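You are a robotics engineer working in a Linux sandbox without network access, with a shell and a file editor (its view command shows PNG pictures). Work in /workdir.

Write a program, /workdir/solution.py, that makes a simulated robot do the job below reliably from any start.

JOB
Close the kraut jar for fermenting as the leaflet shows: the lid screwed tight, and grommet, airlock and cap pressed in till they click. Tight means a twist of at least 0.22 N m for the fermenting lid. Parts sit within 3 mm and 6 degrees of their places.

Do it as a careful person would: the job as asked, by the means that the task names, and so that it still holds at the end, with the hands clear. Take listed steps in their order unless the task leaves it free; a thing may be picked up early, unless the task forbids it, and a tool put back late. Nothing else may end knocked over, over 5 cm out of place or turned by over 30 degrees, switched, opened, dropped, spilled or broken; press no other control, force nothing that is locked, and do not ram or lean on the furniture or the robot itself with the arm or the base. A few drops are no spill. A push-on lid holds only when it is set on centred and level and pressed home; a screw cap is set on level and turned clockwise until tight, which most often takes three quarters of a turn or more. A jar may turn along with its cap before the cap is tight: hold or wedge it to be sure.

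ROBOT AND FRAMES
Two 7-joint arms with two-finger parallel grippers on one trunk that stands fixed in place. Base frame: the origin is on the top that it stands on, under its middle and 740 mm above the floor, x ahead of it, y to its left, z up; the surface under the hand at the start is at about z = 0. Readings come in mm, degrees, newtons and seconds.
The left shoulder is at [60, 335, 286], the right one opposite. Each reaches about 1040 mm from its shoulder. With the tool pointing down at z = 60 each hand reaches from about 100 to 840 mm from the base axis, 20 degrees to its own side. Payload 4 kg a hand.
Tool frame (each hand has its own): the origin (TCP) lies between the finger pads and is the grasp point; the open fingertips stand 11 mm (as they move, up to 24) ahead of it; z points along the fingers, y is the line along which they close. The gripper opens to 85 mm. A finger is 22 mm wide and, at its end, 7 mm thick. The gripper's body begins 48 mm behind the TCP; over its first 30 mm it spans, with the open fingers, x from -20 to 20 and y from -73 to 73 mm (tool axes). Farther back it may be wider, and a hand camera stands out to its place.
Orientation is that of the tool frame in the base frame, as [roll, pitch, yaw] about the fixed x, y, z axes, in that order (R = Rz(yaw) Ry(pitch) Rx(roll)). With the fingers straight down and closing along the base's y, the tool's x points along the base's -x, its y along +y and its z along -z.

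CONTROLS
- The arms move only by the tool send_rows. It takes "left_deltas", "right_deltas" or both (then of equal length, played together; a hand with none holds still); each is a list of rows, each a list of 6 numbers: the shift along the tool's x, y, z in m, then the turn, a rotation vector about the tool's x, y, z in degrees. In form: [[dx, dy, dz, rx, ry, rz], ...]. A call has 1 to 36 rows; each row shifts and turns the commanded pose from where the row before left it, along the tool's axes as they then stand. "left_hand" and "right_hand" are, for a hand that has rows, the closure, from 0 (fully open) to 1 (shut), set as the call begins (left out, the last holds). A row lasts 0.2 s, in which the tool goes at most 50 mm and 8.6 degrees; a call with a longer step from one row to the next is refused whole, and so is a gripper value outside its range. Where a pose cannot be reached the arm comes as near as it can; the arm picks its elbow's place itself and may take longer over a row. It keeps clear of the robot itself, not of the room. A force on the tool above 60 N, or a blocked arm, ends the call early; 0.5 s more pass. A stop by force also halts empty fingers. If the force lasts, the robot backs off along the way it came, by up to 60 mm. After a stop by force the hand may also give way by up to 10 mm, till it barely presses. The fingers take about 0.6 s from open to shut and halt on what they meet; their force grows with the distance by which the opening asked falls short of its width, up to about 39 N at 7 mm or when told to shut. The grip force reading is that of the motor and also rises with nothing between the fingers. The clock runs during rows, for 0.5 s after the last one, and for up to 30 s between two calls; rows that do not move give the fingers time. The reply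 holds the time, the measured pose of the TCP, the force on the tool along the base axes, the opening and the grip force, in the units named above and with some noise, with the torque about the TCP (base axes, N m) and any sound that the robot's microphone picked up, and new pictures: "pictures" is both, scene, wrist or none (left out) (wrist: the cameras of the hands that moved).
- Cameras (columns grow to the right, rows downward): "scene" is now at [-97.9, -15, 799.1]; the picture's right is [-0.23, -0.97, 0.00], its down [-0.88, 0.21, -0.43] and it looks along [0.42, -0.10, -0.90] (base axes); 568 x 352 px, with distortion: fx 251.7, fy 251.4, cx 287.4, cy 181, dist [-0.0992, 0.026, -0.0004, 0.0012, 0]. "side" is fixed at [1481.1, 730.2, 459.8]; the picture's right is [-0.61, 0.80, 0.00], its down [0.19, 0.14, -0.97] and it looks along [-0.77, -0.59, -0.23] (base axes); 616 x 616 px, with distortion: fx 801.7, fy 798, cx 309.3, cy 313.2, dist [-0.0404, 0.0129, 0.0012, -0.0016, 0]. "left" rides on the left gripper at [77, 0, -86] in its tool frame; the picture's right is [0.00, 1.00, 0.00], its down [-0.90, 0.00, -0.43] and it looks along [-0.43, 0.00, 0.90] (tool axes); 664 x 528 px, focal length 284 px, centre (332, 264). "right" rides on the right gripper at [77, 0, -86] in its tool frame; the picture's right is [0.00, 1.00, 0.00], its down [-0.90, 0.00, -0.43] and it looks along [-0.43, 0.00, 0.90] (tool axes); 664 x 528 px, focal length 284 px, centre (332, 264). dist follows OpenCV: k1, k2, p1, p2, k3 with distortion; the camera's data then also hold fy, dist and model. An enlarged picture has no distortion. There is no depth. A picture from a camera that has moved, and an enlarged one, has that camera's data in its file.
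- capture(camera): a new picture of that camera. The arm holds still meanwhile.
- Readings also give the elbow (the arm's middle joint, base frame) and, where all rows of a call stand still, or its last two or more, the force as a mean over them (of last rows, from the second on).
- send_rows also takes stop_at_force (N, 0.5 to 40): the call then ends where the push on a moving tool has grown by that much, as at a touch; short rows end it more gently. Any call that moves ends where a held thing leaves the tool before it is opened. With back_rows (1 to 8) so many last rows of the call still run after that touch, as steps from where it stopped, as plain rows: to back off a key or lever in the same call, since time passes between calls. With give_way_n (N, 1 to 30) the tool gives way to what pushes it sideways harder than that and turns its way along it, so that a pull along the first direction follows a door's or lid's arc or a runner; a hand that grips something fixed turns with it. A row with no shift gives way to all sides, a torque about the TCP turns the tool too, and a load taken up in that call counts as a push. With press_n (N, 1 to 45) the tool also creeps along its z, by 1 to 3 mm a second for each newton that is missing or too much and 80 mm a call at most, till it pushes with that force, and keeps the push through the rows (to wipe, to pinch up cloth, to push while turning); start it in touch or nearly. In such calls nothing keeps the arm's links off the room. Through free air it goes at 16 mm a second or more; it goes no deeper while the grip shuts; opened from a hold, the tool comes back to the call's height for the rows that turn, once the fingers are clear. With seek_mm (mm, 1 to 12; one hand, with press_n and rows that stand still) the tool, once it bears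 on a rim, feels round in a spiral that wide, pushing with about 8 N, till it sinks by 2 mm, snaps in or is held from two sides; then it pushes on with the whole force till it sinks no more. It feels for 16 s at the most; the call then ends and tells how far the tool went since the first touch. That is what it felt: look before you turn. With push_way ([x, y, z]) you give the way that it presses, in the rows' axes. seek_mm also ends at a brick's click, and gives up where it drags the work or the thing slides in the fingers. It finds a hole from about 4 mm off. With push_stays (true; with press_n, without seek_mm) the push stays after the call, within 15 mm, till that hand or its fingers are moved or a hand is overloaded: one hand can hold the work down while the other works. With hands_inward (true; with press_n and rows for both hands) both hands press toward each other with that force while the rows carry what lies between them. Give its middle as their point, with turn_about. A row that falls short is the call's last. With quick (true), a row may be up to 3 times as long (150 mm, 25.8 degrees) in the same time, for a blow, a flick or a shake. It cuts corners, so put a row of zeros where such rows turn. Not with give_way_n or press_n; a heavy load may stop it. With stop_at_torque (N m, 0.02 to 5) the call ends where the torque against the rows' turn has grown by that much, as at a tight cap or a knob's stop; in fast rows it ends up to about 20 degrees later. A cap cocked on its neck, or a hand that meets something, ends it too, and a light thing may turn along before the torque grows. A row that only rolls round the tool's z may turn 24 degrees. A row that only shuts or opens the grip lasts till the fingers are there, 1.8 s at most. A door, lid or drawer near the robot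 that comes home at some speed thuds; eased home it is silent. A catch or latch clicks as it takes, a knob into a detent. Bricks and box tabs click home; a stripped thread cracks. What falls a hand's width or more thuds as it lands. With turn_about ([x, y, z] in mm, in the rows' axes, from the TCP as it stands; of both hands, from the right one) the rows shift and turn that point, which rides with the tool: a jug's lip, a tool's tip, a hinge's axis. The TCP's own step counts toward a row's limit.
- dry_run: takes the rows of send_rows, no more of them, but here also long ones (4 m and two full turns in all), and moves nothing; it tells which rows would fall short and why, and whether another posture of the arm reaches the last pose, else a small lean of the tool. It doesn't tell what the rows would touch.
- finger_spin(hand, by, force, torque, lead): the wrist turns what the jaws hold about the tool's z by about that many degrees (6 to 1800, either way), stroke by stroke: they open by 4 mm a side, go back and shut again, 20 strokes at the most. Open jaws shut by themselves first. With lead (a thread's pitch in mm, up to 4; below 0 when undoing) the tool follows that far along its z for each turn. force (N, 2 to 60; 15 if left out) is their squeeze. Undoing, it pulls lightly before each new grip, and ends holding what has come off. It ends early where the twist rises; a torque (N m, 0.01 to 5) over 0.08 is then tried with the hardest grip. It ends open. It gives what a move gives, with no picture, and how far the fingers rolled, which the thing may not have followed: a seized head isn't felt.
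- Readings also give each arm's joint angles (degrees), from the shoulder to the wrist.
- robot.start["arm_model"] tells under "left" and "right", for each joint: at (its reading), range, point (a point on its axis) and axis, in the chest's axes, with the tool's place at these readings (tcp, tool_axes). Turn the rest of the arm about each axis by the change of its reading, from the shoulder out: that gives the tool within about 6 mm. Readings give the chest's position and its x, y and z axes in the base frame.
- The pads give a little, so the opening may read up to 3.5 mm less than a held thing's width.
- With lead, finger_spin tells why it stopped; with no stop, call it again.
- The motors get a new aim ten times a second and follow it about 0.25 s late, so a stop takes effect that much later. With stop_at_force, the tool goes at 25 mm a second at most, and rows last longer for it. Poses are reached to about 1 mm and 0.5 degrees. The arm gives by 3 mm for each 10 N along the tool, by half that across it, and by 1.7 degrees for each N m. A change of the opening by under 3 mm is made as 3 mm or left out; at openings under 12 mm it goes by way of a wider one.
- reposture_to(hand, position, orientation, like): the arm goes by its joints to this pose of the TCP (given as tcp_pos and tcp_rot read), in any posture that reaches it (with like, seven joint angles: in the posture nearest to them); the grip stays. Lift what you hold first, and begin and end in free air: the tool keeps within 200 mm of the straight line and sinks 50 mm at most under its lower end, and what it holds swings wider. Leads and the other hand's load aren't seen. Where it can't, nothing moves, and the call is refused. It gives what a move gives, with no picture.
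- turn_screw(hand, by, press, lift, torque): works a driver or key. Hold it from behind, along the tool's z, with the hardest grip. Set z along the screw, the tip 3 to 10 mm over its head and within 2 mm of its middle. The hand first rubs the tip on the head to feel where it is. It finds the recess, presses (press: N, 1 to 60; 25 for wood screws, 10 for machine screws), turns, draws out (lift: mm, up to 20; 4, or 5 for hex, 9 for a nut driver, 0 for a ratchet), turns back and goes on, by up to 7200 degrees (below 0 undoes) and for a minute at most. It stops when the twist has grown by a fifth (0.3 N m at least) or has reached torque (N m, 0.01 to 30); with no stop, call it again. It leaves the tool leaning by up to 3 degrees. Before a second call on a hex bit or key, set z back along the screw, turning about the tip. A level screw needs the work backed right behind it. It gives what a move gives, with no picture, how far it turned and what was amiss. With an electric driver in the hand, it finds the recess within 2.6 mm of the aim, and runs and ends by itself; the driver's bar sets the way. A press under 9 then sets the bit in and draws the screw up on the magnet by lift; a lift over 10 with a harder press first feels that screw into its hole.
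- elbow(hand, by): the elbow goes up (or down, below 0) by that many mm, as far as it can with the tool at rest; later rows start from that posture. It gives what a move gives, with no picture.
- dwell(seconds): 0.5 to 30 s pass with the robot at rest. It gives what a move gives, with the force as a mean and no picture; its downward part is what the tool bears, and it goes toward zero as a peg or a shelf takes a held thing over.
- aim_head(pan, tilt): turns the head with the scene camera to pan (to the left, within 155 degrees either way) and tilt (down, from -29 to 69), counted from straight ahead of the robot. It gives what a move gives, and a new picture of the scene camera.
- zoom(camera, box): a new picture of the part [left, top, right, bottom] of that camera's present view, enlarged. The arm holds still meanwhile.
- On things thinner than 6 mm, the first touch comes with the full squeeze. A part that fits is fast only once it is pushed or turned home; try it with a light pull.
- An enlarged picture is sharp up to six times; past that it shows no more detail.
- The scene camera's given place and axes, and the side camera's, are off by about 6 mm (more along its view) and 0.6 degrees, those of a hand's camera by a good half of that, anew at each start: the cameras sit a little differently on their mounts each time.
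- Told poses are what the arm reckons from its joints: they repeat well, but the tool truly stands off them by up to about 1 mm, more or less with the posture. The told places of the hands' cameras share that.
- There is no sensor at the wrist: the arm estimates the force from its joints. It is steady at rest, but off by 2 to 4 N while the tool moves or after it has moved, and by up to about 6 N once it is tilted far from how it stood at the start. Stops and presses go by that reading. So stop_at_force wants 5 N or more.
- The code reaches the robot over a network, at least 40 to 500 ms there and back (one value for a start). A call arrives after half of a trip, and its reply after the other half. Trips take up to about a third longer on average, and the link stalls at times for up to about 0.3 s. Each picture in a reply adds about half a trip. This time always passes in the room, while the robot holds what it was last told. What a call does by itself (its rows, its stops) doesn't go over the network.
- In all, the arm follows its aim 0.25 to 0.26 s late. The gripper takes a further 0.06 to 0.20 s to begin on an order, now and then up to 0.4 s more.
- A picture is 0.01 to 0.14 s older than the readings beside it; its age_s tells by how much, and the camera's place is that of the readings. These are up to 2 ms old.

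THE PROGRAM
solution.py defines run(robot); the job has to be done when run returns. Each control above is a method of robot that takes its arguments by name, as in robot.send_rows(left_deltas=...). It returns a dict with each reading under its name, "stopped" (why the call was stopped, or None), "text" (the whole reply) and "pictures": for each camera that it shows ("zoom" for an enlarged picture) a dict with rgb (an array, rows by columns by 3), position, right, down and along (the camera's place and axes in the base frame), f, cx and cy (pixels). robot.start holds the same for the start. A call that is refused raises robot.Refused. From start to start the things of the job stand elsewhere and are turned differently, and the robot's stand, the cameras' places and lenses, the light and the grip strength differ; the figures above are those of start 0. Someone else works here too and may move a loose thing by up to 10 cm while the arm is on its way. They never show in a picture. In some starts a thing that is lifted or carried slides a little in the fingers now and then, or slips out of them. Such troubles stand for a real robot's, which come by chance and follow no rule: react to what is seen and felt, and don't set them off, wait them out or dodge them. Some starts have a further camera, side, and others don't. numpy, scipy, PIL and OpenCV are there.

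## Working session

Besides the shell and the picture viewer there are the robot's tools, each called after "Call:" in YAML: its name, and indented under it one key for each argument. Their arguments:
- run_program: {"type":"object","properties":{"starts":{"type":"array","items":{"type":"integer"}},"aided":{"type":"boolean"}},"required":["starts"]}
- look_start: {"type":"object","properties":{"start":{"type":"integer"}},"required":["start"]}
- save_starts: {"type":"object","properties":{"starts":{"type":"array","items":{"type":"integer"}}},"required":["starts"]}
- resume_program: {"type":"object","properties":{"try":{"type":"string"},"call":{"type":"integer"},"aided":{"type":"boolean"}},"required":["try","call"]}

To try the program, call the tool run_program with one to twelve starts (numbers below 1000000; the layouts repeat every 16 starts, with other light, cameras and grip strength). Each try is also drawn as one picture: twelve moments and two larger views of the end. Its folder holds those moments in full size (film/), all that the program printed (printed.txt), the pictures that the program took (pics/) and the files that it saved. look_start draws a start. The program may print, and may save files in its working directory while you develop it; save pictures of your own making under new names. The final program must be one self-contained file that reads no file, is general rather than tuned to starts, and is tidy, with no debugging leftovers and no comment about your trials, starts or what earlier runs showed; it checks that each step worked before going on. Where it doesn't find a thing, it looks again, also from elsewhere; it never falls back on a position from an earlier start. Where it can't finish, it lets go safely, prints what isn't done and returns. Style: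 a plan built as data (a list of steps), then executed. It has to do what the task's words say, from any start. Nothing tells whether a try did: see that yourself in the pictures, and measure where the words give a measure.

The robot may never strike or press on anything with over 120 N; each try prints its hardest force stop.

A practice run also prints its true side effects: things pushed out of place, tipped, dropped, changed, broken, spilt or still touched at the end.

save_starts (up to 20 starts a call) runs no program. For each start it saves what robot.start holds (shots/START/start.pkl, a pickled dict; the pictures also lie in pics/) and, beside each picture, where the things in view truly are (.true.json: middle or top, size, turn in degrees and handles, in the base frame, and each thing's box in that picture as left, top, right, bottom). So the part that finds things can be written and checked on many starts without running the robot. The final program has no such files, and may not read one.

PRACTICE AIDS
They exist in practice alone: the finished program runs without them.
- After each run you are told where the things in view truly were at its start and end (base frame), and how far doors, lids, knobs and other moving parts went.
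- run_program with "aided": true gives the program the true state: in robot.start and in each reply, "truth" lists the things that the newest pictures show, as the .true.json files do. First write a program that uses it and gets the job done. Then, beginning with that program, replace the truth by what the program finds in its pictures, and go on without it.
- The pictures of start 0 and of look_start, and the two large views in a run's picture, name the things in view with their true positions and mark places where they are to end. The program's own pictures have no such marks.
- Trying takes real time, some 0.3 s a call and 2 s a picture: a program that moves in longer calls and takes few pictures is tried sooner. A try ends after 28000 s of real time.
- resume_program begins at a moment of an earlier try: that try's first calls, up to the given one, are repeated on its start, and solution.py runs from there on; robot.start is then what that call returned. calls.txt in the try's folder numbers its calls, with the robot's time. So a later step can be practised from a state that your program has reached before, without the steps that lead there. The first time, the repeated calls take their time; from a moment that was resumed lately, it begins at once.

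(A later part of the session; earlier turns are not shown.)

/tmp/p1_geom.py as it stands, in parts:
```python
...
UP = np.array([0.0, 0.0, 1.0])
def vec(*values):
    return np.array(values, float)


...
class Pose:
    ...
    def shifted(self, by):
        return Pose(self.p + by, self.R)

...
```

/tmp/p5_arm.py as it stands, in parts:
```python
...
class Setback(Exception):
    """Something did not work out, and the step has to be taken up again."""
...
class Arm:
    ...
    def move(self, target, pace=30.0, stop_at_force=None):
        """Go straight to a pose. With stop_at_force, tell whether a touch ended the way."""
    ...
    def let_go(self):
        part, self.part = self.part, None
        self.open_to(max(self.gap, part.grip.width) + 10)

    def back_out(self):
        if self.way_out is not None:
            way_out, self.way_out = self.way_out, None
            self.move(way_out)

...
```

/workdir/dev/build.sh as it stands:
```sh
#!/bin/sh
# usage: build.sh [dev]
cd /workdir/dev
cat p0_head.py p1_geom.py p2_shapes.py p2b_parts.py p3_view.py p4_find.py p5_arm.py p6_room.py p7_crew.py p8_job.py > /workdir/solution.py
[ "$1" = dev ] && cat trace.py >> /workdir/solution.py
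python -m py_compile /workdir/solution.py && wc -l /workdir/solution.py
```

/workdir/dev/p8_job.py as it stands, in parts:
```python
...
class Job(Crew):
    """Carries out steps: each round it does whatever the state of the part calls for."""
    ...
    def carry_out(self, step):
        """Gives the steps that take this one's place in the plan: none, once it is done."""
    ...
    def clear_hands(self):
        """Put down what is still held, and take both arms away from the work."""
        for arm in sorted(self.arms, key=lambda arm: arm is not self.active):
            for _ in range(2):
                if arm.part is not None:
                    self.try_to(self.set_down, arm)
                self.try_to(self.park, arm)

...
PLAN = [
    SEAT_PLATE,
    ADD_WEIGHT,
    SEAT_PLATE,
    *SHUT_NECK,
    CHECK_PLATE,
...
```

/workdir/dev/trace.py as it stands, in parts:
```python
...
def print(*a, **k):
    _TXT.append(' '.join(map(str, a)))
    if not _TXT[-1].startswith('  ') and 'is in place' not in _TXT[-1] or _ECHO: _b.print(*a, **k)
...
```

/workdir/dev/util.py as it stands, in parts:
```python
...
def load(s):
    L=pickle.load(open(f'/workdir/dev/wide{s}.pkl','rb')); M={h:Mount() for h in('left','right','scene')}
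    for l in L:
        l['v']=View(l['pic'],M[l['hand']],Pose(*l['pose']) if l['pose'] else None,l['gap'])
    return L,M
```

View /tmp/m.png

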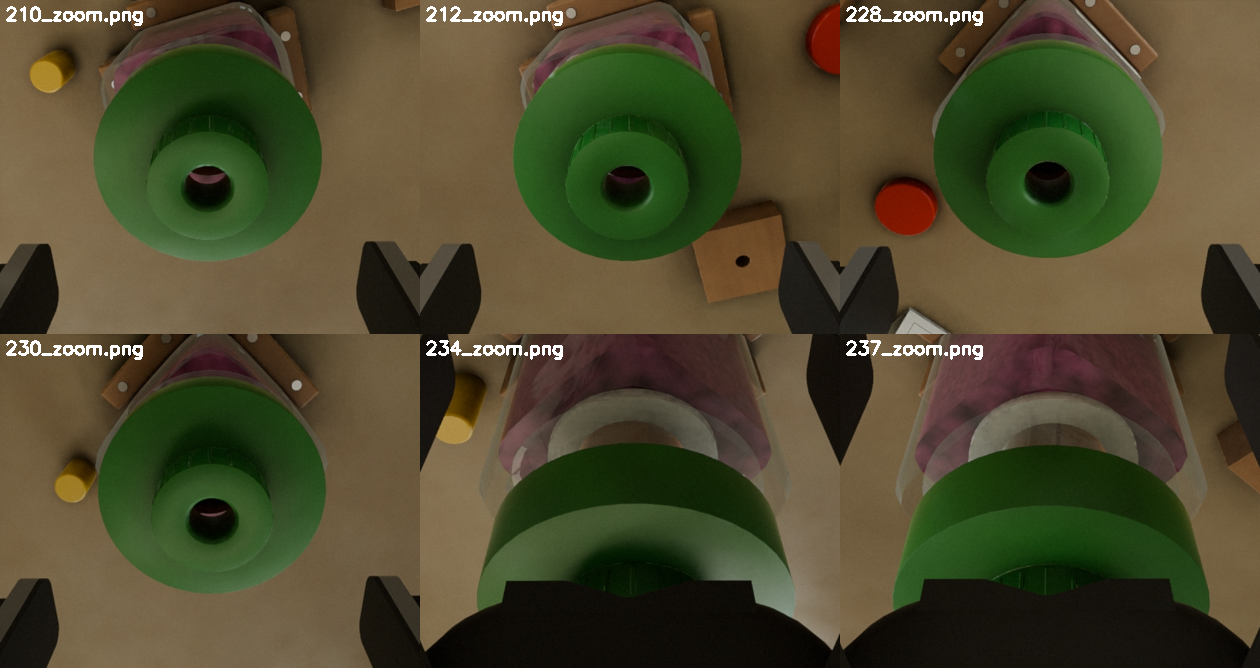

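Call:
resume_program:
  try: "079_start210"
  call: 175
  aided: true

```text
start 210: the program ran to its end; ended at 503 s after 37 calls; force stops 0; side effects: none; picture: runs/083_start210/film.png
truly, at the start (base frame, mm): stemmed press plate middle [156.0, -2.0, 20.0], turned -41.0 degrees; stoneware weight middle [255.0, -212.0, 13.0], turned -164.0 degrees; lip seal middle [392.0, 104.0, 6.0], turned 79.0 degrees; airlock bell middle [363.0, -13.0, 16.0], turned 103.0 degrees; fermenting lid middle [167.0, 173.0, 19.0], turned -111.0 degrees; rubber grommet middle [614.0, -91.0, 10.0], turned 88.0 degrees; airlock cup middle [662.0, -370.0, 19.0], turned 147.0 degrees; airlock cap middle [516.0, -11.0, 7.0], turned -49.0 degrees; fermenting jar leaflet middle [447.0, 310.0, 133.0], turned -44.0 degrees; square kraut jar middle [404.0, -107.0, 68.0], turned -45.0 degrees; airlock block middle [553.0, -185.0, 12.0], turned -45.0 degrees
truly, at the end (base frame, mm): stemmed press plate middle [406.0, -107.0, 105.0], turned -24.0 degrees; stoneware weight middle [406.0, -107.0, 102.0], turned -146.0 degrees; lip seal middle [405.0, -107.0, 132.0], turned 67.0 degrees; airlock bell middle [363.0, -13.0, 16.0], turned 103.0 degrees; fermenting lid middle [405.0, -107.0, 141.0], turned 17.0 degrees; rubber grommet middle [614.0, -91.0, 10.0], turned 88.0 degrees; airlock cup middle [662.0, -370.0, 19.0], turned 147.0 degrees; airlock cap middle [516.0, -11.0, 7.0], turned -49.0 degrees; fermenting jar leaflet middle [447.0, 310.0, 133.0], turned -44.0 degrees; square kraut jar middle [405.0, -107.0, 68.0], turned -44.0 degrees
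calls 38 robot t 503.1 cpu 2 heard []
```

```bash
cd /workdir && cat runs/083_start210/trace.txt | cut -c1-200; python - <<'E'
import pickle
for run in ('081','082','083'):
    L=pickle.load(open('/workdir/runs/%s_start210/rec.pkl'%run,'rb'))
    for i,(n,k,r) in enumerate(L[:8]):
        t=[(x['centre'],x['tilt']) for x in r.get('truth',[]) if x['name'].endswith('lid')]
        print(run,i,n,r.get('t'),r.get('right_tcp_pos'),r.get('right_finger_gap'),r.get('heard'),t)
E
```

```text
  #1 TRUTH jar 404,-107,68 plate 405,-107,105 weight 405,-107,102
  #7 t403 inspect lid 0.86 [ 403.5 -107.3  127.5] tilt 0.2 from jar [-0.3 -0.1]
     #13 finger_spin [403.7, -107.9, 172.5] F [-0.5, -0.3, 0.0] gap 68.0  90.0 
  #16 TRUTH jar 405,-107,68 plate 406,-107,105 weight 406,-107,102
     #16 finger_spin [404.2, -106.9, 167.5] F [-0.6, 0.2, 0.3] gap 68.8  458.0 the twist at the wrist rose to the torque asked for
  #23 t480 inspect lid 0.86 [ 403.8 -107.1  121. ] tilt 0.1 from jar [-0.   0.1]
the lid is in place
  #30 t491 under lid plate [1.2 0.2]
the plate is in place
  #36 t500 under lid weight [1.3 0.5]
the weight is in place
081 0 start 385.6 [403.5, -107.6, 227.3] 0.0 None [([399.0, -92.0, 150.0], 20)]
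081 1 capture None None None None [([399.0, -92.0, 150.0], 20)]
081 2 capture None None None None [([399.0, -92.0, 150.0], 20)]
081 3 send_rows 387.2 [403.4, -107.5, 227.4] 0.0 None [([399.0, -92.0, 150.0], 20)]
081 4 reposture_to 389.3 [403.4, -107.5, 227.4] 0.0 None [([399.0, -92.0, 150.0], 20)]
081 5 capture None None None None [([399.0, -92.0, 150.0], 20)]
081 6 reposture_to 395.1 [403.4, -107.5, 227.4] 0.0 None [([399.0, -92.0, 150.0], 20)]
081 7 capture None None None None [([399.0, -92.0, 150.0], 20)]
082 0 start 385.2 [403.4, -107.5, 227.3] 45.7 None [([403.0, -107.0, 197.0], 0)]
082 1 capture None None None None [([403.0, -107.0, 197.0], 0)]
082 2 capture None None None None [([403.0, -107.0, 196.0], 0)]
082 3 send_rows 387.2 [403.3, -107.5, 227.0] 85.0 None [([404.0, -107.0, 147.0], 0)]
082 4 reposture_to 389.1 [404.0, -106.7, 225.7] 85.0 None [([404.0, -107.0, 147.0], 0)]
082 5 zoom None None None None [([404.0, -107.0, 147.0], 0)]
082 6 reposture_to 394.9 [404.1, -106.8, 225.4] 85.0 None [([404.0, -107.0, 147.0], 0)]
082 7 zoom None None None None [([404.0, -107.0, 147.0], 0)]
083 0 start 394.2 [404.3, -107.3, 224.8] 85.0 None [([404.0, -107.0, 147.0], 0)]
083 1 capture None None None None [([404.0, -107.0, 147.0], 0)]
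083 2 capture None None None None [([404.0, -107.0, 147.0], 0)]
083 3 send_rows 395.9 [404.3, -107.3, 224.8] 85.0 None [([404.0, -107.0, 147.0], 0)]
083 4 reposture_to 396.9 [404.3, -107.3, 224.8] 85.0 None [([404.0, -107.0, 147.0], 0)]
083 5 zoom None None None None [([404.0, -107.0, 147.0], 0)]
083 6 reposture_to 402.7 [404.0, -107.5, 224.7] 85.0 None [([404.0, -107.0, 147.0], 0)]
083 7 zoom None None None None [([404.0, -107.0, 147.0], 0)]
```

```bash
cd /workdir && cat > /tmp/b6.py <<'E'
def probe(job,robot):
    drops=[vec(-5,14,0),vec(10,-2,0),vec(-16,-10,0)]; real=Job.insert
    def insert(self,arm,step):
        if not drops: return real(self,arm,step)
        arm.move(arm.aim.shifted(drops.pop(0)+UP*12)); arm.let_go(); arm.back_out()
        print('staged drop ->',[(x['centre'],x['tilt']) for x in robot.capture(camera=arm.side)['truth'] if x['name'].endswith('lid')])
        raise Setback('staged drop')
    Job.insert=insert
    left=list(PLAN[5:8])
    try:
        while left: left[:1]=job.carry_out(left[0])
    except Stuck as e: print(e)
    job.clear_hands()
E
sed -n 108,115p runs/080_start210/trace.txt | cut -c1-150; python dev/mkresume.py 080_start210 309 /tmp/b6.py
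```

```text
  #293 t740 inspect seal 0.80 [ 403.9 -108.   125.6] tilt 0.7 from jar [ 0.  -0.9]
the seal is in place
  #298 t749 inspect plate 0.75 [ 401.  -104.5   84.5] tilt 0.1 from jar [-2.8  2.7]
  #302 TRUTH plate 404,-107,105 weight 404,-106,102
  #309 t767 inspect plate 0.82 [ 403.2 -106.3   84.7] tilt 0.0 from jar [-0.6  0.8]
the plate is in place
  #309 t767 plan lid right cost 2 lean 0 open 64 [ 66.  27.  -0. 108.  -0.  45.   9.]
  #313 t776 measure right lid 0.76 [224.9  50.5   0. ] tilt 0.0 change [-0.1  0.5  0. ]
2123 /workdir/solution.py
```

Call:
resume_program:
  try: "080_start210"
  call: 309
  aided: true

```text
start 210: the program ran to its end; ended at 914 s after 67 calls; force stops 0; side effects: none; picture: runs/084_start210/film.png
truly, at the start (base frame, mm): stemmed press plate middle [156.0, -2.0, 20.0], turned -41.0 degrees; stoneware weight middle [255.0, -212.0, 13.0], turned -164.0 degrees; lip seal middle [392.0, 104.0, 6.0], turned 79.0 degrees; airlock bell middle [363.0, -13.0, 16.0], turned 103.0 degrees; fermenting lid middle [167.0, 173.0, 19.0], turned -111.0 degrees; rubber grommet middle [614.0, -91.0, 10.0], turned 88.0 degrees; airlock cup middle [662.0, -370.0, 19.0], turned 147.0 degrees; airlock cap middle [516.0, -11.0, 7.0], turned -49.0 degrees; fermenting jar leaflet middle [447.0, 310.0, 133.0], turned -44.0 degrees; square kraut jar middle [404.0, -107.0, 68.0], turned -45.0 degrees; airlock block middle [553.0, -185.0, 12.0], turned -45.0 degrees
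truly, at the end (base frame, mm): stemmed press plate middle [404.0, -107.0, 105.0], turned -84.0 degrees; stoneware weight middle [404.0, -106.0, 102.0], turned -149.0 degrees; lip seal middle [405.0, -108.0, 132.0], turned 67.0 degrees; airlock bell middle [363.0, -13.0, 16.0], turned 103.0 degrees; fermenting lid middle [422.0, 61.0, 19.0], turned 49.0 degrees; rubber grommet middle [614.0, -91.0, 10.0], turned 88.0 degrees; airlock cup middle [662.0, -370.0, 19.0], turned 147.0 degrees; airlock cap middle [516.0, -11.0, 7.0], turned -49.0 degrees; fermenting jar leaflet middle [447.0, 310.0, 133.0], turned -44.0 degrees; square kraut jar middle [404.0, -107.0, 68.0], turned -43.0 degrees
staged drop -> [([420.0, 61.0, 21.0], 174)]
lid: staged drop
lid: it is not on the jar
lid: there is no way to take the lid
lid: there is no way to take the lid
there is no way to take the lid
calls 68 robot t 914.3 cpu 18 heard []
```

```bash
cd /workdir && sed -i 's/drops=\[.*\]; real/drops=[vec(-3,8,0),vec(9,-2,0),vec(-8,-7,0)]; real/; s/+UP\*12/-UP*4/' /tmp/b6.py && cat /tmp/b6.py && python dev/mkresume.py 080_start210 309 /tmp/b6.py
```

```text
def probe(job,robot):
    drops=[vec(-3,8,0),vec(9,-2,0),vec(-8,-7,0)]; real=Job.insert
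    def insert(self,arm,step):
        if not drops: return real(self,arm,step)
        arm.move(arm.aim.shifted(drops.pop(0)-UP*4)); arm.let_go(); arm.back_out()
        print('staged drop ->',[(x['centre'],x['tilt']) for x in robot.capture(camera=arm.side)['truth'] if x['name'].endswith('lid')])
        raise Setback('staged drop')
    Job.insert=insert
    left=list(PLAN[5:8])
    try:
        while left: left[:1]=job.carry_out(left[0])
    except Stuck as e: print(e)
    job.clear_hands()
2123 /workdir/solution.py
```

Call:
resume_program:
  try: "080_start210"
  call: 309
  aided: true

```text
start 210: the program ran to its end; ended at 1027 s after 129 calls; force stops 0; side effects: none; picture: runs/085_start210/film.png
truly, at the start (base frame, mm): stemmed press plate middle [156.0, -2.0, 20.0], turned -41.0 degrees; stoneware weight middle [255.0, -212.0, 13.0], turned -164.0 degrees; lip seal middle [392.0, 104.0, 6.0], turned 79.0 degrees; airlock bell middle [363.0, -13.0, 16.0], turned 103.0 degrees; fermenting lid middle [167.0, 173.0, 19.0], turned -111.0 degrees; rubber grommet middle [614.0, -91.0, 10.0], turned 88.0 degrees; airlock cup middle [662.0, -370.0, 19.0], turned 147.0 degrees; airlock cap middle [516.0, -11.0, 7.0], turned -49.0 degrees; fermenting jar leaflet middle [447.0, 310.0, 133.0], turned -44.0 degrees; square kraut jar middle [404.0, -107.0, 68.0], turned -45.0 degrees; airlock block middle [553.0, -185.0, 12.0], turned -45.0 degrees
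truly, at the end (base frame, mm): stemmed press plate middle [403.0, -106.0, 105.0], turned -85.0 degrees; stoneware weight middle [403.0, -106.0, 102.0], turned -149.0 degrees; lip seal middle [404.0, -109.0, 132.0], turned 68.0 degrees; airlock bell middle [363.0, -13.0, 16.0], turned 103.0 degrees; fermenting lid middle [404.0, -108.0, 141.0], turned -69.0 degrees; rubber grommet middle [614.0, -91.0, 10.0], turned 88.0 degrees; airlock cup middle [662.0, -370.0, 19.0], turned 147.0 degrees; airlock cap middle [516.0, -11.0, 7.0], turned -49.0 degrees; fermenting jar leaflet middle [447.0, 310.0, 133.0], turned -44.0 degrees; square kraut jar middle [404.0, -108.0, 68.0], turned -44.0 degrees
staged drop -> [([399.0, -95.0, 150.0], 18)]
lid: staged drop
lid: it sits 13.3 mm off the middle, 19 degrees askew and 24.7 mm high
staged drop -> [([416.0, -112.0, 153.0], 16)]
lid: staged drop
lid: it sits 12.4 mm off the middle, 16 degrees askew and 25.2 mm high
staged drop -> [([394.0, -118.0, 151.0], 20)]
lid: staged drop
lid: it sits 15.2 mm off the middle, 20 degrees askew and 26.5 mm high
calls 130 robot t 1027.0 cpu 11 heard []
```

```bash
cd /workdir && sh dev/build.sh && mkdir -p dev/good086 && cp dev/p[0-8]*.py dev/good086/ && cp solution.py dev/good086/solution_final.py; grep -c -i -E "truth|pickle|probe|staged" solution.py; diff dev/good079/solution_final.py solution.py; awk 'length>125 {print FILENAME": "FNR": "length}' solution.py
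```

```text
2051 /workdir/solution.py
5
1562c1562,1567
<         where it was put, it may stand aside on one of the ledges (heights)."""
---
>         where it was put, it may stand aside on one of the ledges (heights), or lie tipped between them."""
>         def rated(start, reach):
>             fit = fit_raised(views, shape, start, screens, reach=reach)
>             return np.mean([edge_support(view, shape, fit, screens) if shaded else match(view, part, fit, screens)
>                             for view in views]), fit
> 
1564c1569
<         pose, screens = self.known(arm, part), self.screens(arm, part)
---
>         pose, screens, shaded = self.known(arm, part), self.screens(arm, part), part is not self.room.stack[-1]
1571,1578c1576,1582
<         fits, shaded = [], part is not self.room.stack[-1]
<         for start, reach in [(pose, 5)] + [(Pose(vec(*pose.p[:2], z)), reach) for z in ledges for reach in (10, 28)]:
<             fit = fit_raised(views, shape, start, screens, reach=reach)
<             fits.append((np.mean([edge_support(view, shape, fit, screens) if shaded else match(view, part, fit, screens)
<                                   for view in views]), fit))
<             if fits[-1][0] > 0.68:
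<                 break
<         score, pose = max(fits, key=lambda fit: fit[0])
---
>         level = [(Pose(vec(*pose.p[:2], z)), reach, 0.68) for z in ledges for reach in (10, 28)]
>         tipped = [(Pose(vec(*pose.p[:2], np.mean(ledges)), turn(heading(yaw) * tilt)), 28, 0.55)
>                   for tilt in (15, 28) for yaw in range(0, 360, 45) if not shaded]
>         score, pose = rated(pose, 5)
>         for start, reach, good_enough in level + tipped:
>             if score <= good_enough:
>                 score, pose = max((score, pose), rated(start, reach), key=lambda fit: fit[0])
1752a1757,1758
>             if planned.p[2] > 60:
>                 self.expect_on_jar(step)
solution.py: 239: 126
```

Call:
run_program:
  starts: [222,223,224,225,226,227,228,229,230,231,232,233]

```text
start 222: the program ran to its end; ended at 639 s after 257 calls; force stops 0; side effects: none; picture: runs/086_start222/film.png
truly, at the start (base frame, mm): stemmed press plate middle [620.0, -36.0, 20.0], turned 2.0 degrees; stoneware weight middle [304.0, 61.0, 13.0], turned 65.0 degrees; lip seal middle [565.0, 182.0, 6.0], turned 5.0 degrees; airlock bell middle [198.0, -37.0, 16.0], turned 165.0 degrees; fermenting lid middle [787.0, -192.0, 19.0], turned 149.0 degrees; rubber grommet middle [367.0, -142.0, 10.0], turned -101.0 degrees; airlock cup middle [458.0, 74.0, 19.0], turned 142.0 degrees; airlock cap middle [91.0, -73.0, 7.0], turned 170.0 degrees; square kraut jar middle [388.0, -60.0, 68.0], turned 180.0 degrees; fermenting jar leaflet middle [550.0, -376.0, 133.0], turned -180.0 degrees; airlock block middle [228.0, -110.0, 12.0], turned 180.0 degrees
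truly, at the end (base frame, mm): stemmed press plate middle [387.0, -60.0, 105.0], turned -13.0 degrees; stoneware weight middle [387.0, -61.0, 102.0], turned -62.0 degrees; lip seal middle [565.0, 182.0, 6.0], turned 5.0 degrees; airlock bell middle [198.0, -37.0, 16.0], turned 165.0 degrees; fermenting lid middle [787.0, -192.0, 19.0], turned 149.0 degrees; rubber grommet middle [367.0, -142.0, 10.0], turned -101.0 degrees; airlock cup middle [458.0, 74.0, 19.0], turned 142.0 degrees; airlock cap middle [91.0, -73.0, 7.0], turned 170.0 degrees; fermenting jar leaflet middle [550.0, -376.0, 133.0], turned -180.0 degrees; square kraut jar middle [388.0, -60.0, 68.0], turned -180.0 degrees; airlock block middle [228.0, -110.0, 12.0], turned 180.0 degrees
the plate is in place
weight: the weight left the fingers
the weight is in place
the plate is in place
giving up: the seal is not to be found
not done: seal, plate, lid, weight, grommet, cup, bell, cap

start 223: the program ran to its end; ended at 805 s after 391 calls; force stops 0; side effects: none; picture: runs/086_start223/film.png
truly, at the start (base frame, mm): stemmed press plate middle [274.0, 81.0, 20.0], turned -86.0 degrees; stoneware weight middle [460.0, 66.0, 13.0], turned 168.0 degrees; lip seal middle [568.0, -48.0, 6.0], turned -157.0 degrees; airlock bell middle [344.0, 27.0, 16.0], turned -165.0 degrees; fermenting lid middle [639.0, 99.0, 19.0], turned -28.0 degrees; rubber grommet middle [279.0, -287.0, 10.0], turned 126.0 degrees; airlock cup middle [182.0, 11.0, 19.0], turned 163.0 degrees; airlock cap middle [349.0, -214.0, 7.0], turned -102.0 degrees; square kraut jar middle [388.0, -60.0, 68.0], turned 180.0 degrees; airlock block middle [228.0, -110.0, 12.0], turned 180.0 degrees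; fermenting jar leaflet middle [704.0, -371.0, 133.0], turned -178.0 degrees
truly, at the end (base frame, mm): stemmed press plate middle [387.0, -59.0, 105.0], turned -115.0 degrees; stoneware weight middle [387.0, -59.0, 102.0], turned -175.0 degrees; lip seal middle [388.0, -60.0, 132.0], turned 158.0 degrees; airlock bell middle [388.0, -60.0, 201.0], turned 166.0 degrees; fermenting lid middle [388.0, -60.0, 141.0], turned 123.0 degrees; rubber grommet middle [388.0, -60.0, 160.0], turned 151.0 degrees; airlock cup middle [388.0, -60.0, 185.0], turned 159.0 degrees; airlock cap middle [388.0, -60.0, 217.0], turned -72.0 degrees; square kraut jar middle [388.0, -60.0, 68.0], turned -179.0 degrees; airlock block middle [228.0, -110.0, 12.0], turned 180.0 degrees
the plate is in place
the weight is in place
the plate is in place
the seal is in place
the plate is in place
the lid is in place
the plate is in place
the weight is in place
the grommet is in place
the cup is in place
the bell is in place
cap: it stands on a rim
the cap is in place
the jar is closed

start 224: the program ran to its end; ended at 829 s after 419 calls; force stops 0; side effects: none; picture: runs/086_start224/film.png
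truly, at the start (base frame, mm): stemmed press plate middle [653.0, 164.0, 20.0], turned -170.0 degrees; stoneware weight middle [666.0, -51.0, 13.0], turned -132.0 degrees; lip seal middle [470.0, -209.0, 6.0], turned 5.0 degrees; airlock bell middle [284.0, -23.0, 16.0], turned -47.0 degrees; fermenting lid middle [547.0, -61.0, 19.0], turned 113.0 degrees; rubber grommet middle [29.0, -151.0, 10.0], turned -166.0 degrees; airlock cup middle [479.0, 106.0, 19.0], turned 65.0 degrees; airlock cap middle [180.0, 49.0, 7.0], turned -87.0 degrees; square kraut jar middle [388.0, -60.0, 68.0], turned 180.0 degrees; fermenting jar leaflet middle [576.0, -380.0, 133.0], turned 177.0 degrees; airlock block middle [228.0, -110.0, 12.0], turned 180.0 degrees
truly, at the end (base frame, mm): stemmed press plate middle [387.0, -59.0, 105.0], turned 160.0 degrees; stoneware weight middle [386.0, -59.0, 102.0], turned -122.0 degrees; lip seal middle [389.0, -60.0, 132.0], turned 90.0 degrees; airlock bell middle [388.0, -60.0, 201.0], turned -17.0 degrees; fermenting lid middle [388.0, -60.0, 141.0], turned -63.0 degrees; rubber grommet middle [388.0, -60.0, 160.0], turned -93.0 degrees; airlock cup middle [388.0, -60.0, 185.0], turned -163.0 degrees; airlock cap middle [388.0, -60.0, 217.0], turned -120.0 degrees; square kraut jar middle [388.0, -60.0, 68.0], turned 180.0 degrees; fermenting jar leaflet middle [576.0, -380.0, 133.0], turned 177.0 degrees; airlock block middle [228.0, -110.0, 12.0], turned 180.0 degrees
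plate: the fingers shut to 0 mm and not on the plate
plate: it is no longer where it was
the plate is in place
the weight is in place
the plate is in place
the seal is in place
the plate is in place
the lid is in place
the plate is in place
the weight is in place
the grommet is in place
the cup is in place
the bell is in place
cap: it stands on a rim
the cap is in place
the jar is closed

start 225: the program ran to its end; ended at 815 s after 385 calls; force stops 0; side effects: none; picture: runs/086_start225/film.png
truly, at the start (base frame, mm): stemmed press plate middle [340.0, 56.0, 20.0], turned -13.0 degrees; stoneware weight middle [661.0, -137.0, 13.0], turned -99.0 degrees; lip seal middle [500.0, -100.0, 6.0], turned -97.0 degrees; airlock bell middle [422.0, -159.0, 16.0], turned -86.0 degrees; fermenting lid middle [543.0, 99.0, 19.0], turned -13.0 degrees; rubber grommet middle [190.0, -6.0, 10.0], turned -88.0 degrees; airlock cup middle [256.0, -43.0, 19.0], turned -64.0 degrees; airlock cap middle [110.0, 119.0, 7.0], turned -154.0 degrees; square kraut jar middle [388.0, -60.0, 68.0], turned 180.0 degrees; airlock block middle [228.0, -110.0, 12.0], turned 180.0 degrees; fermenting jar leaflet middle [646.0, -382.0, 133.0], turned -179.0 degrees
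truly, at the end (base frame, mm): stemmed press plate middle [389.0, -60.0, 105.0], turned -43.0 degrees; stoneware weight middle [389.0, -60.0, 102.0], turned -66.0 degrees; lip seal middle [388.0, -60.0, 132.0], turned -98.0 degrees; airlock bell middle [388.0, -60.0, 201.0], turned -24.0 degrees; fermenting lid middle [388.0, -60.0, 141.0], turned 143.0 degrees; rubber grommet middle [388.0, -60.0, 160.0], turned -103.0 degrees; airlock cup middle [388.0, -60.0, 185.0], turned 135.0 degrees; airlock cap middle [388.0, -60.0, 217.0], turned 161.0 degrees; square kraut jar middle [388.0, -60.0, 68.0], turned 179.0 degrees; airlock block middle [228.0, -110.0, 12.0], turned 180.0 degrees
the plate is in place
the weight is in place
the plate is in place
the seal is in place
the plate is in place
the lid is in place
the plate is in place
the weight is in place
the grommet is in place
the cup is in place
bell: the fingers shut to 0 mm and not on the bell
bell: it is no longer where it was
the bell is in place
the cap is in place
the jar is closed

start 226: the program ran to its end; ended at 783 s after 396 calls; force stops 0; side effects: none; picture: runs/086_start226/film.png
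truly, at the start (base frame, mm): stemmed press plate middle [156.0, -2.0, 20.0], turned -41.0 degrees; stoneware weight middle [255.0, -212.0, 13.0], turned -164.0 degrees; lip seal middle [392.0, 104.0, 6.0], turned 79.0 degrees; airlock bell middle [363.0, -13.0, 16.0], turned 103.0 degrees; fermenting lid middle [167.0, 173.0, 19.0], turned -111.0 degrees; rubber grommet middle [614.0, -91.0, 10.0], turned 88.0 degrees; airlock cup middle [662.0, -370.0, 19.0], turned 147.0 degrees; airlock cap middle [516.0, -11.0, 7.0], turned -49.0 degrees; fermenting jar leaflet middle [447.0, 310.0, 133.0], turned -44.0 degrees; square kraut jar middle [404.0, -107.0, 68.0], turned -45.0 degrees; airlock block middle [553.0, -185.0, 12.0], turned -45.0 degrees
truly, at the end (base frame, mm): stemmed press plate middle [405.0, -107.0, 105.0], turned -29.0 degrees; stoneware weight middle [404.0, -108.0, 102.0], turned -145.0 degrees; lip seal middle [405.0, -108.0, 132.0], turned 67.0 degrees; airlock bell middle [404.0, -110.0, 201.0], turned 75.0 degrees; fermenting lid middle [404.0, -108.0, 141.0], turned -28.0 degrees; rubber grommet middle [404.0, -108.0, 160.0], turned 90.0 degrees; airlock cup middle [404.0, -108.0, 185.0], turned 156.0 degrees; airlock cap middle [404.0, -108.0, 217.0], turned -46.0 degrees; fermenting jar leaflet middle [447.0, 310.0, 133.0], turned -44.0 degrees; square kraut jar middle [404.0, -108.0, 68.0], turned -45.0 degrees
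the plate is in place
the weight is in place
the plate is in place
the seal is in place
the plate is in place
the lid is in place
the plate is in place
the weight is in place
the grommet is in place
the cup is in place
the bell is in place
cap: it stands on a rim
the cap is in place
the jar is closed

start 227: the program ran to its end; ended at 889 s after 367 calls; force stops 0; side effects: none; picture: runs/086_start227/film.png
truly, at the start (base frame, mm): stemmed press plate middle [224.0, 75.0, 20.0], turned -64.0 degrees; stoneware weight middle [133.0, -157.0, 13.0], turned -95.0 degrees; lip seal middle [411.0, 117.0, 6.0], turned -28.0 degrees; airlock bell middle [239.0, -255.0, 16.0], turned -85.0 degrees; fermenting lid middle [192.0, 248.0, 19.0], turned -20.0 degrees; rubber grommet middle [239.0, -115.0, 10.0], turned -17.0 degrees; airlock cup middle [492.0, -292.0, 19.0], turned 146.0 degrees; airlock cap middle [687.0, -162.0, 7.0], turned -137.0 degrees; fermenting jar leaflet middle [432.0, 339.0, 133.0], turned -46.0 degrees; square kraut jar middle [334.0, -37.0, 68.0], turned -45.0 degrees; airlock block middle [482.0, -115.0, 12.0], turned -45.0 degrees
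truly, at the end (base frame, mm): stemmed press plate middle [334.0, -38.0, 105.0], turned -96.0 degrees; stoneware weight middle [334.0, -38.0, 102.0], turned -86.0 degrees; lip seal middle [333.0, -38.0, 132.0], turned -92.0 degrees; airlock bell middle [334.0, -37.0, 201.0], turned -22.0 degrees; fermenting lid middle [334.0, -37.0, 141.0], turned 123.0 degrees; rubber grommet middle [334.0, -37.0, 160.0], turned 15.0 degrees; airlock cup middle [334.0, -37.0, 185.0], turned -69.0 degrees; airlock cap middle [334.0, -37.0, 217.0], turned -122.0 degrees; fermenting jar leaflet middle [432.0, 339.0, 133.0], turned -46.0 degrees; square kraut jar middle [334.0, -37.0, 68.0], turned -46.0 degrees
the plate is in place
the weight is in place
the plate is in place
the seal is in place
the plate is in place
the lid is in place
the plate is in place
the weight is in place
the grommet is in place
the cup is in place
the bell is in place
the cap is in place
the jar is closed

start 228: the program ran to its end; ended at 808 s after 371 calls; force stops 0; side effects: none; picture: runs/086_start228/film.png
truly, at the start (base frame, mm): stemmed press plate middle [537.0, 110.0, 20.0], turned -8.0 degrees; stoneware weight middle [622.0, 31.0, 13.0], turned 27.0 degrees; lip seal middle [630.0, -179.0, 6.0], turned -48.0 degrees; airlock bell middle [426.0, 138.0, 16.0], turned 64.0 degrees; fermenting lid middle [802.0, -106.0, 19.0], turned 118.0 degrees; rubber grommet middle [320.0, -18.0, 10.0], turned 119.0 degrees; airlock cup middle [384.0, -180.0, 19.0], turned -20.0 degrees; airlock cap middle [151.0, -4.0, 7.0], turned 41.0 degrees; square kraut jar middle [438.0, -60.0, 68.0], turned 180.0 degrees; airlock block middle [278.0, -110.0, 12.0], turned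 180.0 degrees
truly, at the end (base frame, mm): stemmed press plate middle [438.0, -61.0, 105.0], turned -10.0 degrees; stoneware weight middle [439.0, -61.0, 102.0], turned 24.0 degrees; lip seal middle [438.0, -60.0, 132.0], turned -32.0 degrees; airlock bell middle [438.0, -60.0, 201.0], turned 52.0 degrees; fermenting lid middle [438.0, -60.0, 141.0], turned -56.0 degrees; rubber grommet middle [438.0, -60.0, 160.0], turned 103.0 degrees; airlock cup middle [438.0, -60.0, 185.0], turned 159.0 degrees; airlock cap middle [438.0, -60.0, 217.0], turned -4.0 degrees; airlock block middle [278.0, -110.0, 12.0], turned 180.0 degrees; square kraut jar middle [438.0, -60.0, 68.0], turned -179.0 degrees
the plate is in place
the weight is in place
the plate is in place
the seal is in place
the plate is in place
the lid is in place
the plate is in place
the weight is in place
the grommet is in place
the cup is in place
the bell is in place
cap: it stands on a rim
the cap is in place
the jar is closed

start 229: the program ran to its end; ended at 909 s after 448 calls; force stops 0; side effects: none; picture: runs/086_start229/film.png
truly, at the start (base frame, mm): stemmed press plate middle [316.0, 97.0, 20.0], turned -103.0 degrees; stoneware weight middle [493.0, 101.0, 13.0], turned 75.0 degrees; lip seal middle [599.0, 67.0, 6.0], turned -40.0 degrees; airlock bell middle [412.0, 110.0, 16.0], turned 94.0 degrees; fermenting lid middle [450.0, -139.0, 19.0], turned 45.0 degrees; rubber grommet middle [180.0, -247.0, 10.0], turned -168.0 degrees; airlock cup middle [194.0, -179.0, 19.0], turned 163.0 degrees; airlock cap middle [151.0, -39.0, 7.0], turned -82.0 degrees; square kraut jar middle [438.0, -10.0, 68.0], turned 180.0 degrees; fermenting jar leaflet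 middle [641.0, -329.0, 133.0], turned 180.0 degrees; airlock block middle [263.0, -88.0, 12.0], turned 162.0 degrees
truly, at the end (base frame, mm): stemmed press plate middle [438.0, -10.0, 105.0], turned -89.0 degrees; stoneware weight middle [439.0, -9.0, 102.0], turned 59.0 degrees; lip seal middle [437.0, -10.0, 132.0], turned -56.0 degrees; airlock bell middle [437.0, -10.0, 201.0], turned 82.0 degrees; fermenting lid middle [438.0, -10.0, 141.0], turned -126.0 degrees; rubber grommet middle [438.0, -10.0, 160.0], turned -141.0 degrees; airlock cup middle [438.0, -10.0, 185.0], turned -93.0 degrees; airlock cap middle [438.0, -10.0, 217.0], turned -50.0 degrees; airlock block middle [263.0, -88.0, 12.0], turned 162.0 degrees
plate: the fingers shut to 0 mm and not on the plate
plate: it is no longer where it was
the plate is in place
the weight is in place
the plate is in place
the seal is in place
the plate is in place
the lid is in place
the plate is in place
the weight is in place
the grommet is in place
the cup is in place
the bell is in place
cap: it stands on a rim
cap: it stands on a rim
cap: it stands on a rim
the cap is in place
the jar is closed

start 230: the program ran to its end; ended at 812 s after 411 calls; force stops 0; side effects: none; picture: runs/086_start230/film.png
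truly, at the start (base frame, mm): stemmed press plate middle [438.0, -156.0, 20.0], turned -120.0 degrees; stoneware weight middle [564.0, 8.0, 13.0], turned 100.0 degrees; lip seal middle [428.0, 220.0, 6.0], turned -47.0 degrees; airlock bell middle [119.0, 7.0, 16.0], turned 105.0 degrees; fermenting lid middle [799.0, -47.0, 19.0], turned 119.0 degrees; rubber grommet middle [128.0, 123.0, 10.0], turned 111.0 degrees; airlock cup middle [203.0, -110.0, 19.0], turned -168.0 degrees; airlock cap middle [199.0, 14.0, 7.0], turned 103.0 degrees; square kraut jar middle [438.0, -10.0, 68.0], turned 180.0 degrees; airlock block middle [278.0, -60.0, 12.0], turned 180.0 degrees
truly, at the end (base frame, mm): stemmed press plate middle [438.0, -10.0, 105.0], turned -121.0 degrees; stoneware weight middle [439.0, -11.0, 102.0], turned 76.0 degrees; lip seal middle [438.0, -11.0, 132.0], turned -59.0 degrees; airlock bell middle [438.0, -10.0, 201.0], turned 61.0 degrees; fermenting lid middle [438.0, -10.0, 141.0], turned -39.0 degrees; rubber grommet middle [438.0, -10.0, 160.0], turned 72.0 degrees; airlock cup middle [438.0, -10.0, 185.0], turned -169.0 degrees; airlock cap middle [438.0, -10.0, 217.0], turned 43.0 degrees; airlock block middle [278.0, -60.0, 12.0], turned 180.0 degrees
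the plate is in place
weight: the weight left the fingers
the weight is in place
the plate is in place
seal: the fingers shut to 0 mm and not on the seal
seal: it is no longer where it was
the seal is in place
the plate is in place
the lid is in place
the plate is in place
the weight is in place
the grommet is in place
the cup is in place
the bell is in place
the cap is in place
the jar is closed

start 231: the program ran to its end; ended at 972 s after 430 calls; force stops 0; side effects: none; picture: runs/086_start231/film.png
truly, at the start (base frame, mm): stemmed press plate middle [478.0, 188.0, 20.0], turned 165.0 degrees; stoneware weight middle [448.0, 100.0, 13.0], turned 160.0 degrees; lip seal middle [556.0, -165.0, 6.0], turned -84.0 degrees; airlock bell middle [412.0, -116.0, 16.0], turned -3.0 degrees; fermenting lid middle [698.0, -13.0, 19.0], turned 40.0 degrees; rubber grommet middle [360.0, -213.0, 10.0], turned 0.0 degrees; airlock cup middle [163.0, -17.0, 19.0], turned -70.0 degrees; airlock cap middle [353.0, 133.0, 7.0], turned -91.0 degrees; square kraut jar middle [438.0, -10.0, 68.0], turned 180.0 degrees; fermenting jar leaflet middle [627.0, -342.0, 133.0], turned -180.0 degrees; airlock block middle [278.0, -60.0, 12.0], turned 180.0 degrees
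truly, at the end (base frame, mm): stemmed press plate middle [439.0, -10.0, 105.0], turned 149.0 degrees; stoneware weight middle [440.0, -10.0, 102.0], turned 139.0 degrees; lip seal middle [438.0, -10.0, 132.0], turned -55.0 degrees; airlock bell middle [439.0, -11.0, 201.0], turned 20.0 degrees; fermenting lid middle [438.0, -10.0, 141.0], turned 170.0 degrees; rubber grommet middle [438.0, -10.0, 160.0], turned 60.0 degrees; airlock cup middle [438.0, -10.0, 185.0], turned -167.0 degrees; airlock cap middle [438.0, -10.0, 217.0], turned -106.0 degrees
the plate is in place
the weight is in place
the plate is in place
the seal is in place
the plate is in place
lid: the lid left the fingers
the lid is in place
the plate is in place
the weight is in place
grommet: the fingers shut to 0 mm and not on the grommet
grommet: it is no longer where it was
the grommet is in place
the cup is in place
the bell is in place
the cap is in place
the jar is closed

start 232: the program ran to its end; ended at 767 s after 389 calls; force stops 0; side effects: none; picture: runs/086_start232/film.png
truly, at the start (base frame, mm): stemmed press plate middle [463.0, 46.0, 20.0], turned -153.0 degrees; stoneware weight middle [512.0, -49.0, 13.0], turned 139.0 degrees; lip seal middle [656.0, 103.0, 6.0], turned -82.0 degrees; airlock bell middle [483.0, -127.0, 16.0], turned -52.0 degrees; fermenting lid middle [738.0, -147.0, 19.0], turned 36.0 degrees; rubber grommet middle [227.0, 30.0, 10.0], turned -104.0 degrees; airlock cup middle [400.0, 151.0, 19.0], turned -99.0 degrees; airlock cap middle [125.0, -40.0, 7.0], turned 16.0 degrees; square kraut jar middle [388.0, -60.0, 68.0], turned 180.0 degrees; fermenting jar leaflet middle [630.0, -360.0, 133.0], turned 179.0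 degrees; airlock block middle [228.0, -110.0, 12.0], turned 180.0 degrees
truly, at the end (base frame, mm): stemmed press plate middle [387.0, -60.0, 105.0], turned -166.0 degrees; stoneware weight middle [388.0, -60.0, 102.0], turned 150.0 degrees; lip seal middle [389.0, -61.0, 132.0], turned -112.0 degrees; airlock bell middle [389.0, -60.0, 201.0], turned -31.0 degrees; fermenting lid middle [388.0, -60.0, 141.0], turned -121.0 degrees; rubber grommet middle [388.0, -60.0, 160.0], turned -135.0 degrees; airlock cup middle [388.0, -60.0, 185.0], turned -171.0 degrees; airlock cap middle [388.0, -60.0, 217.0], turned 53.0 degrees; square kraut jar middle [388.0, -60.0, 68.0], turned -179.0 degrees; airlock block middle [228.0, -110.0, 12.0], turned 180.0 degrees
the plate is in place
the weight is in place
the plate is in place
seal: the seal left the fingers
the seal is in place
the plate is in place
the lid is in place
the plate is in place
the weight is in place
the grommet is in place
the cup is in place
the bell is in place
the cap is in place
the jar is closed

start 233: the program ran to its end; ended at 876 s after 393 calls; force stops 0; side effects: none; picture: runs/086_start233/film.png
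truly, at the start (base frame, mm): stemmed press plate middle [632.0, 79.0, 20.0], turned 158.0 degrees; stoneware weight middle [712.0, -92.0, 13.0], turned -164.0 degrees; lip seal middle [604.0, -54.0, 6.0], turned -88.0 degrees; airlock bell middle [238.0, -182.0, 16.0], turned 145.0 degrees; fermenting lid middle [840.0, -4.0, 19.0], turned -99.0 degrees; rubber grommet middle [519.0, -78.0, 10.0], turned 151.0 degrees; airlock cup middle [221.0, 39.0, 19.0], turned 109.0 degrees; airlock cap middle [219.0, -250.0, 7.0], turned -19.0 degrees; square kraut jar middle [438.0, -10.0, 68.0], turned 180.0 degrees; airlock block middle [278.0, -60.0, 12.0], turned 180.0 degrees; fermenting jar leaflet middle [636.0, -306.0, 133.0], turned 175.0 degrees
truly, at the end (base frame, mm): stemmed press plate middle [438.0, -9.0, 105.0], turned 143.0 degrees; stoneware weight middle [438.0, -9.0, 102.0], turned -134.0 degrees; lip seal middle [439.0, -10.0, 132.0], turned -72.0 degrees; airlock bell middle [439.0, -10.0, 201.0], turned 172.0 degrees; fermenting lid middle [438.0, -10.0, 141.0], turned 104.0 degrees; rubber grommet middle [438.0, -10.0, 160.0], turned 165.0 degrees; airlock cup middle [438.0, -10.0, 185.0], turned 165.0 degrees; airlock cap middle [438.0, -10.0, 217.0], turned 12.0 degrees; airlock block middle [278.0, -60.0, 12.0], turned 180.0 degrees
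the plate is in place
the weight is in place
the plate is in place
the seal is in place
the plate is in place
the lid is in place
the plate is in place
the weight is in place
the grommet is in place
the cup is in place
the bell is in place
the cap is in place
the jar is closed
```

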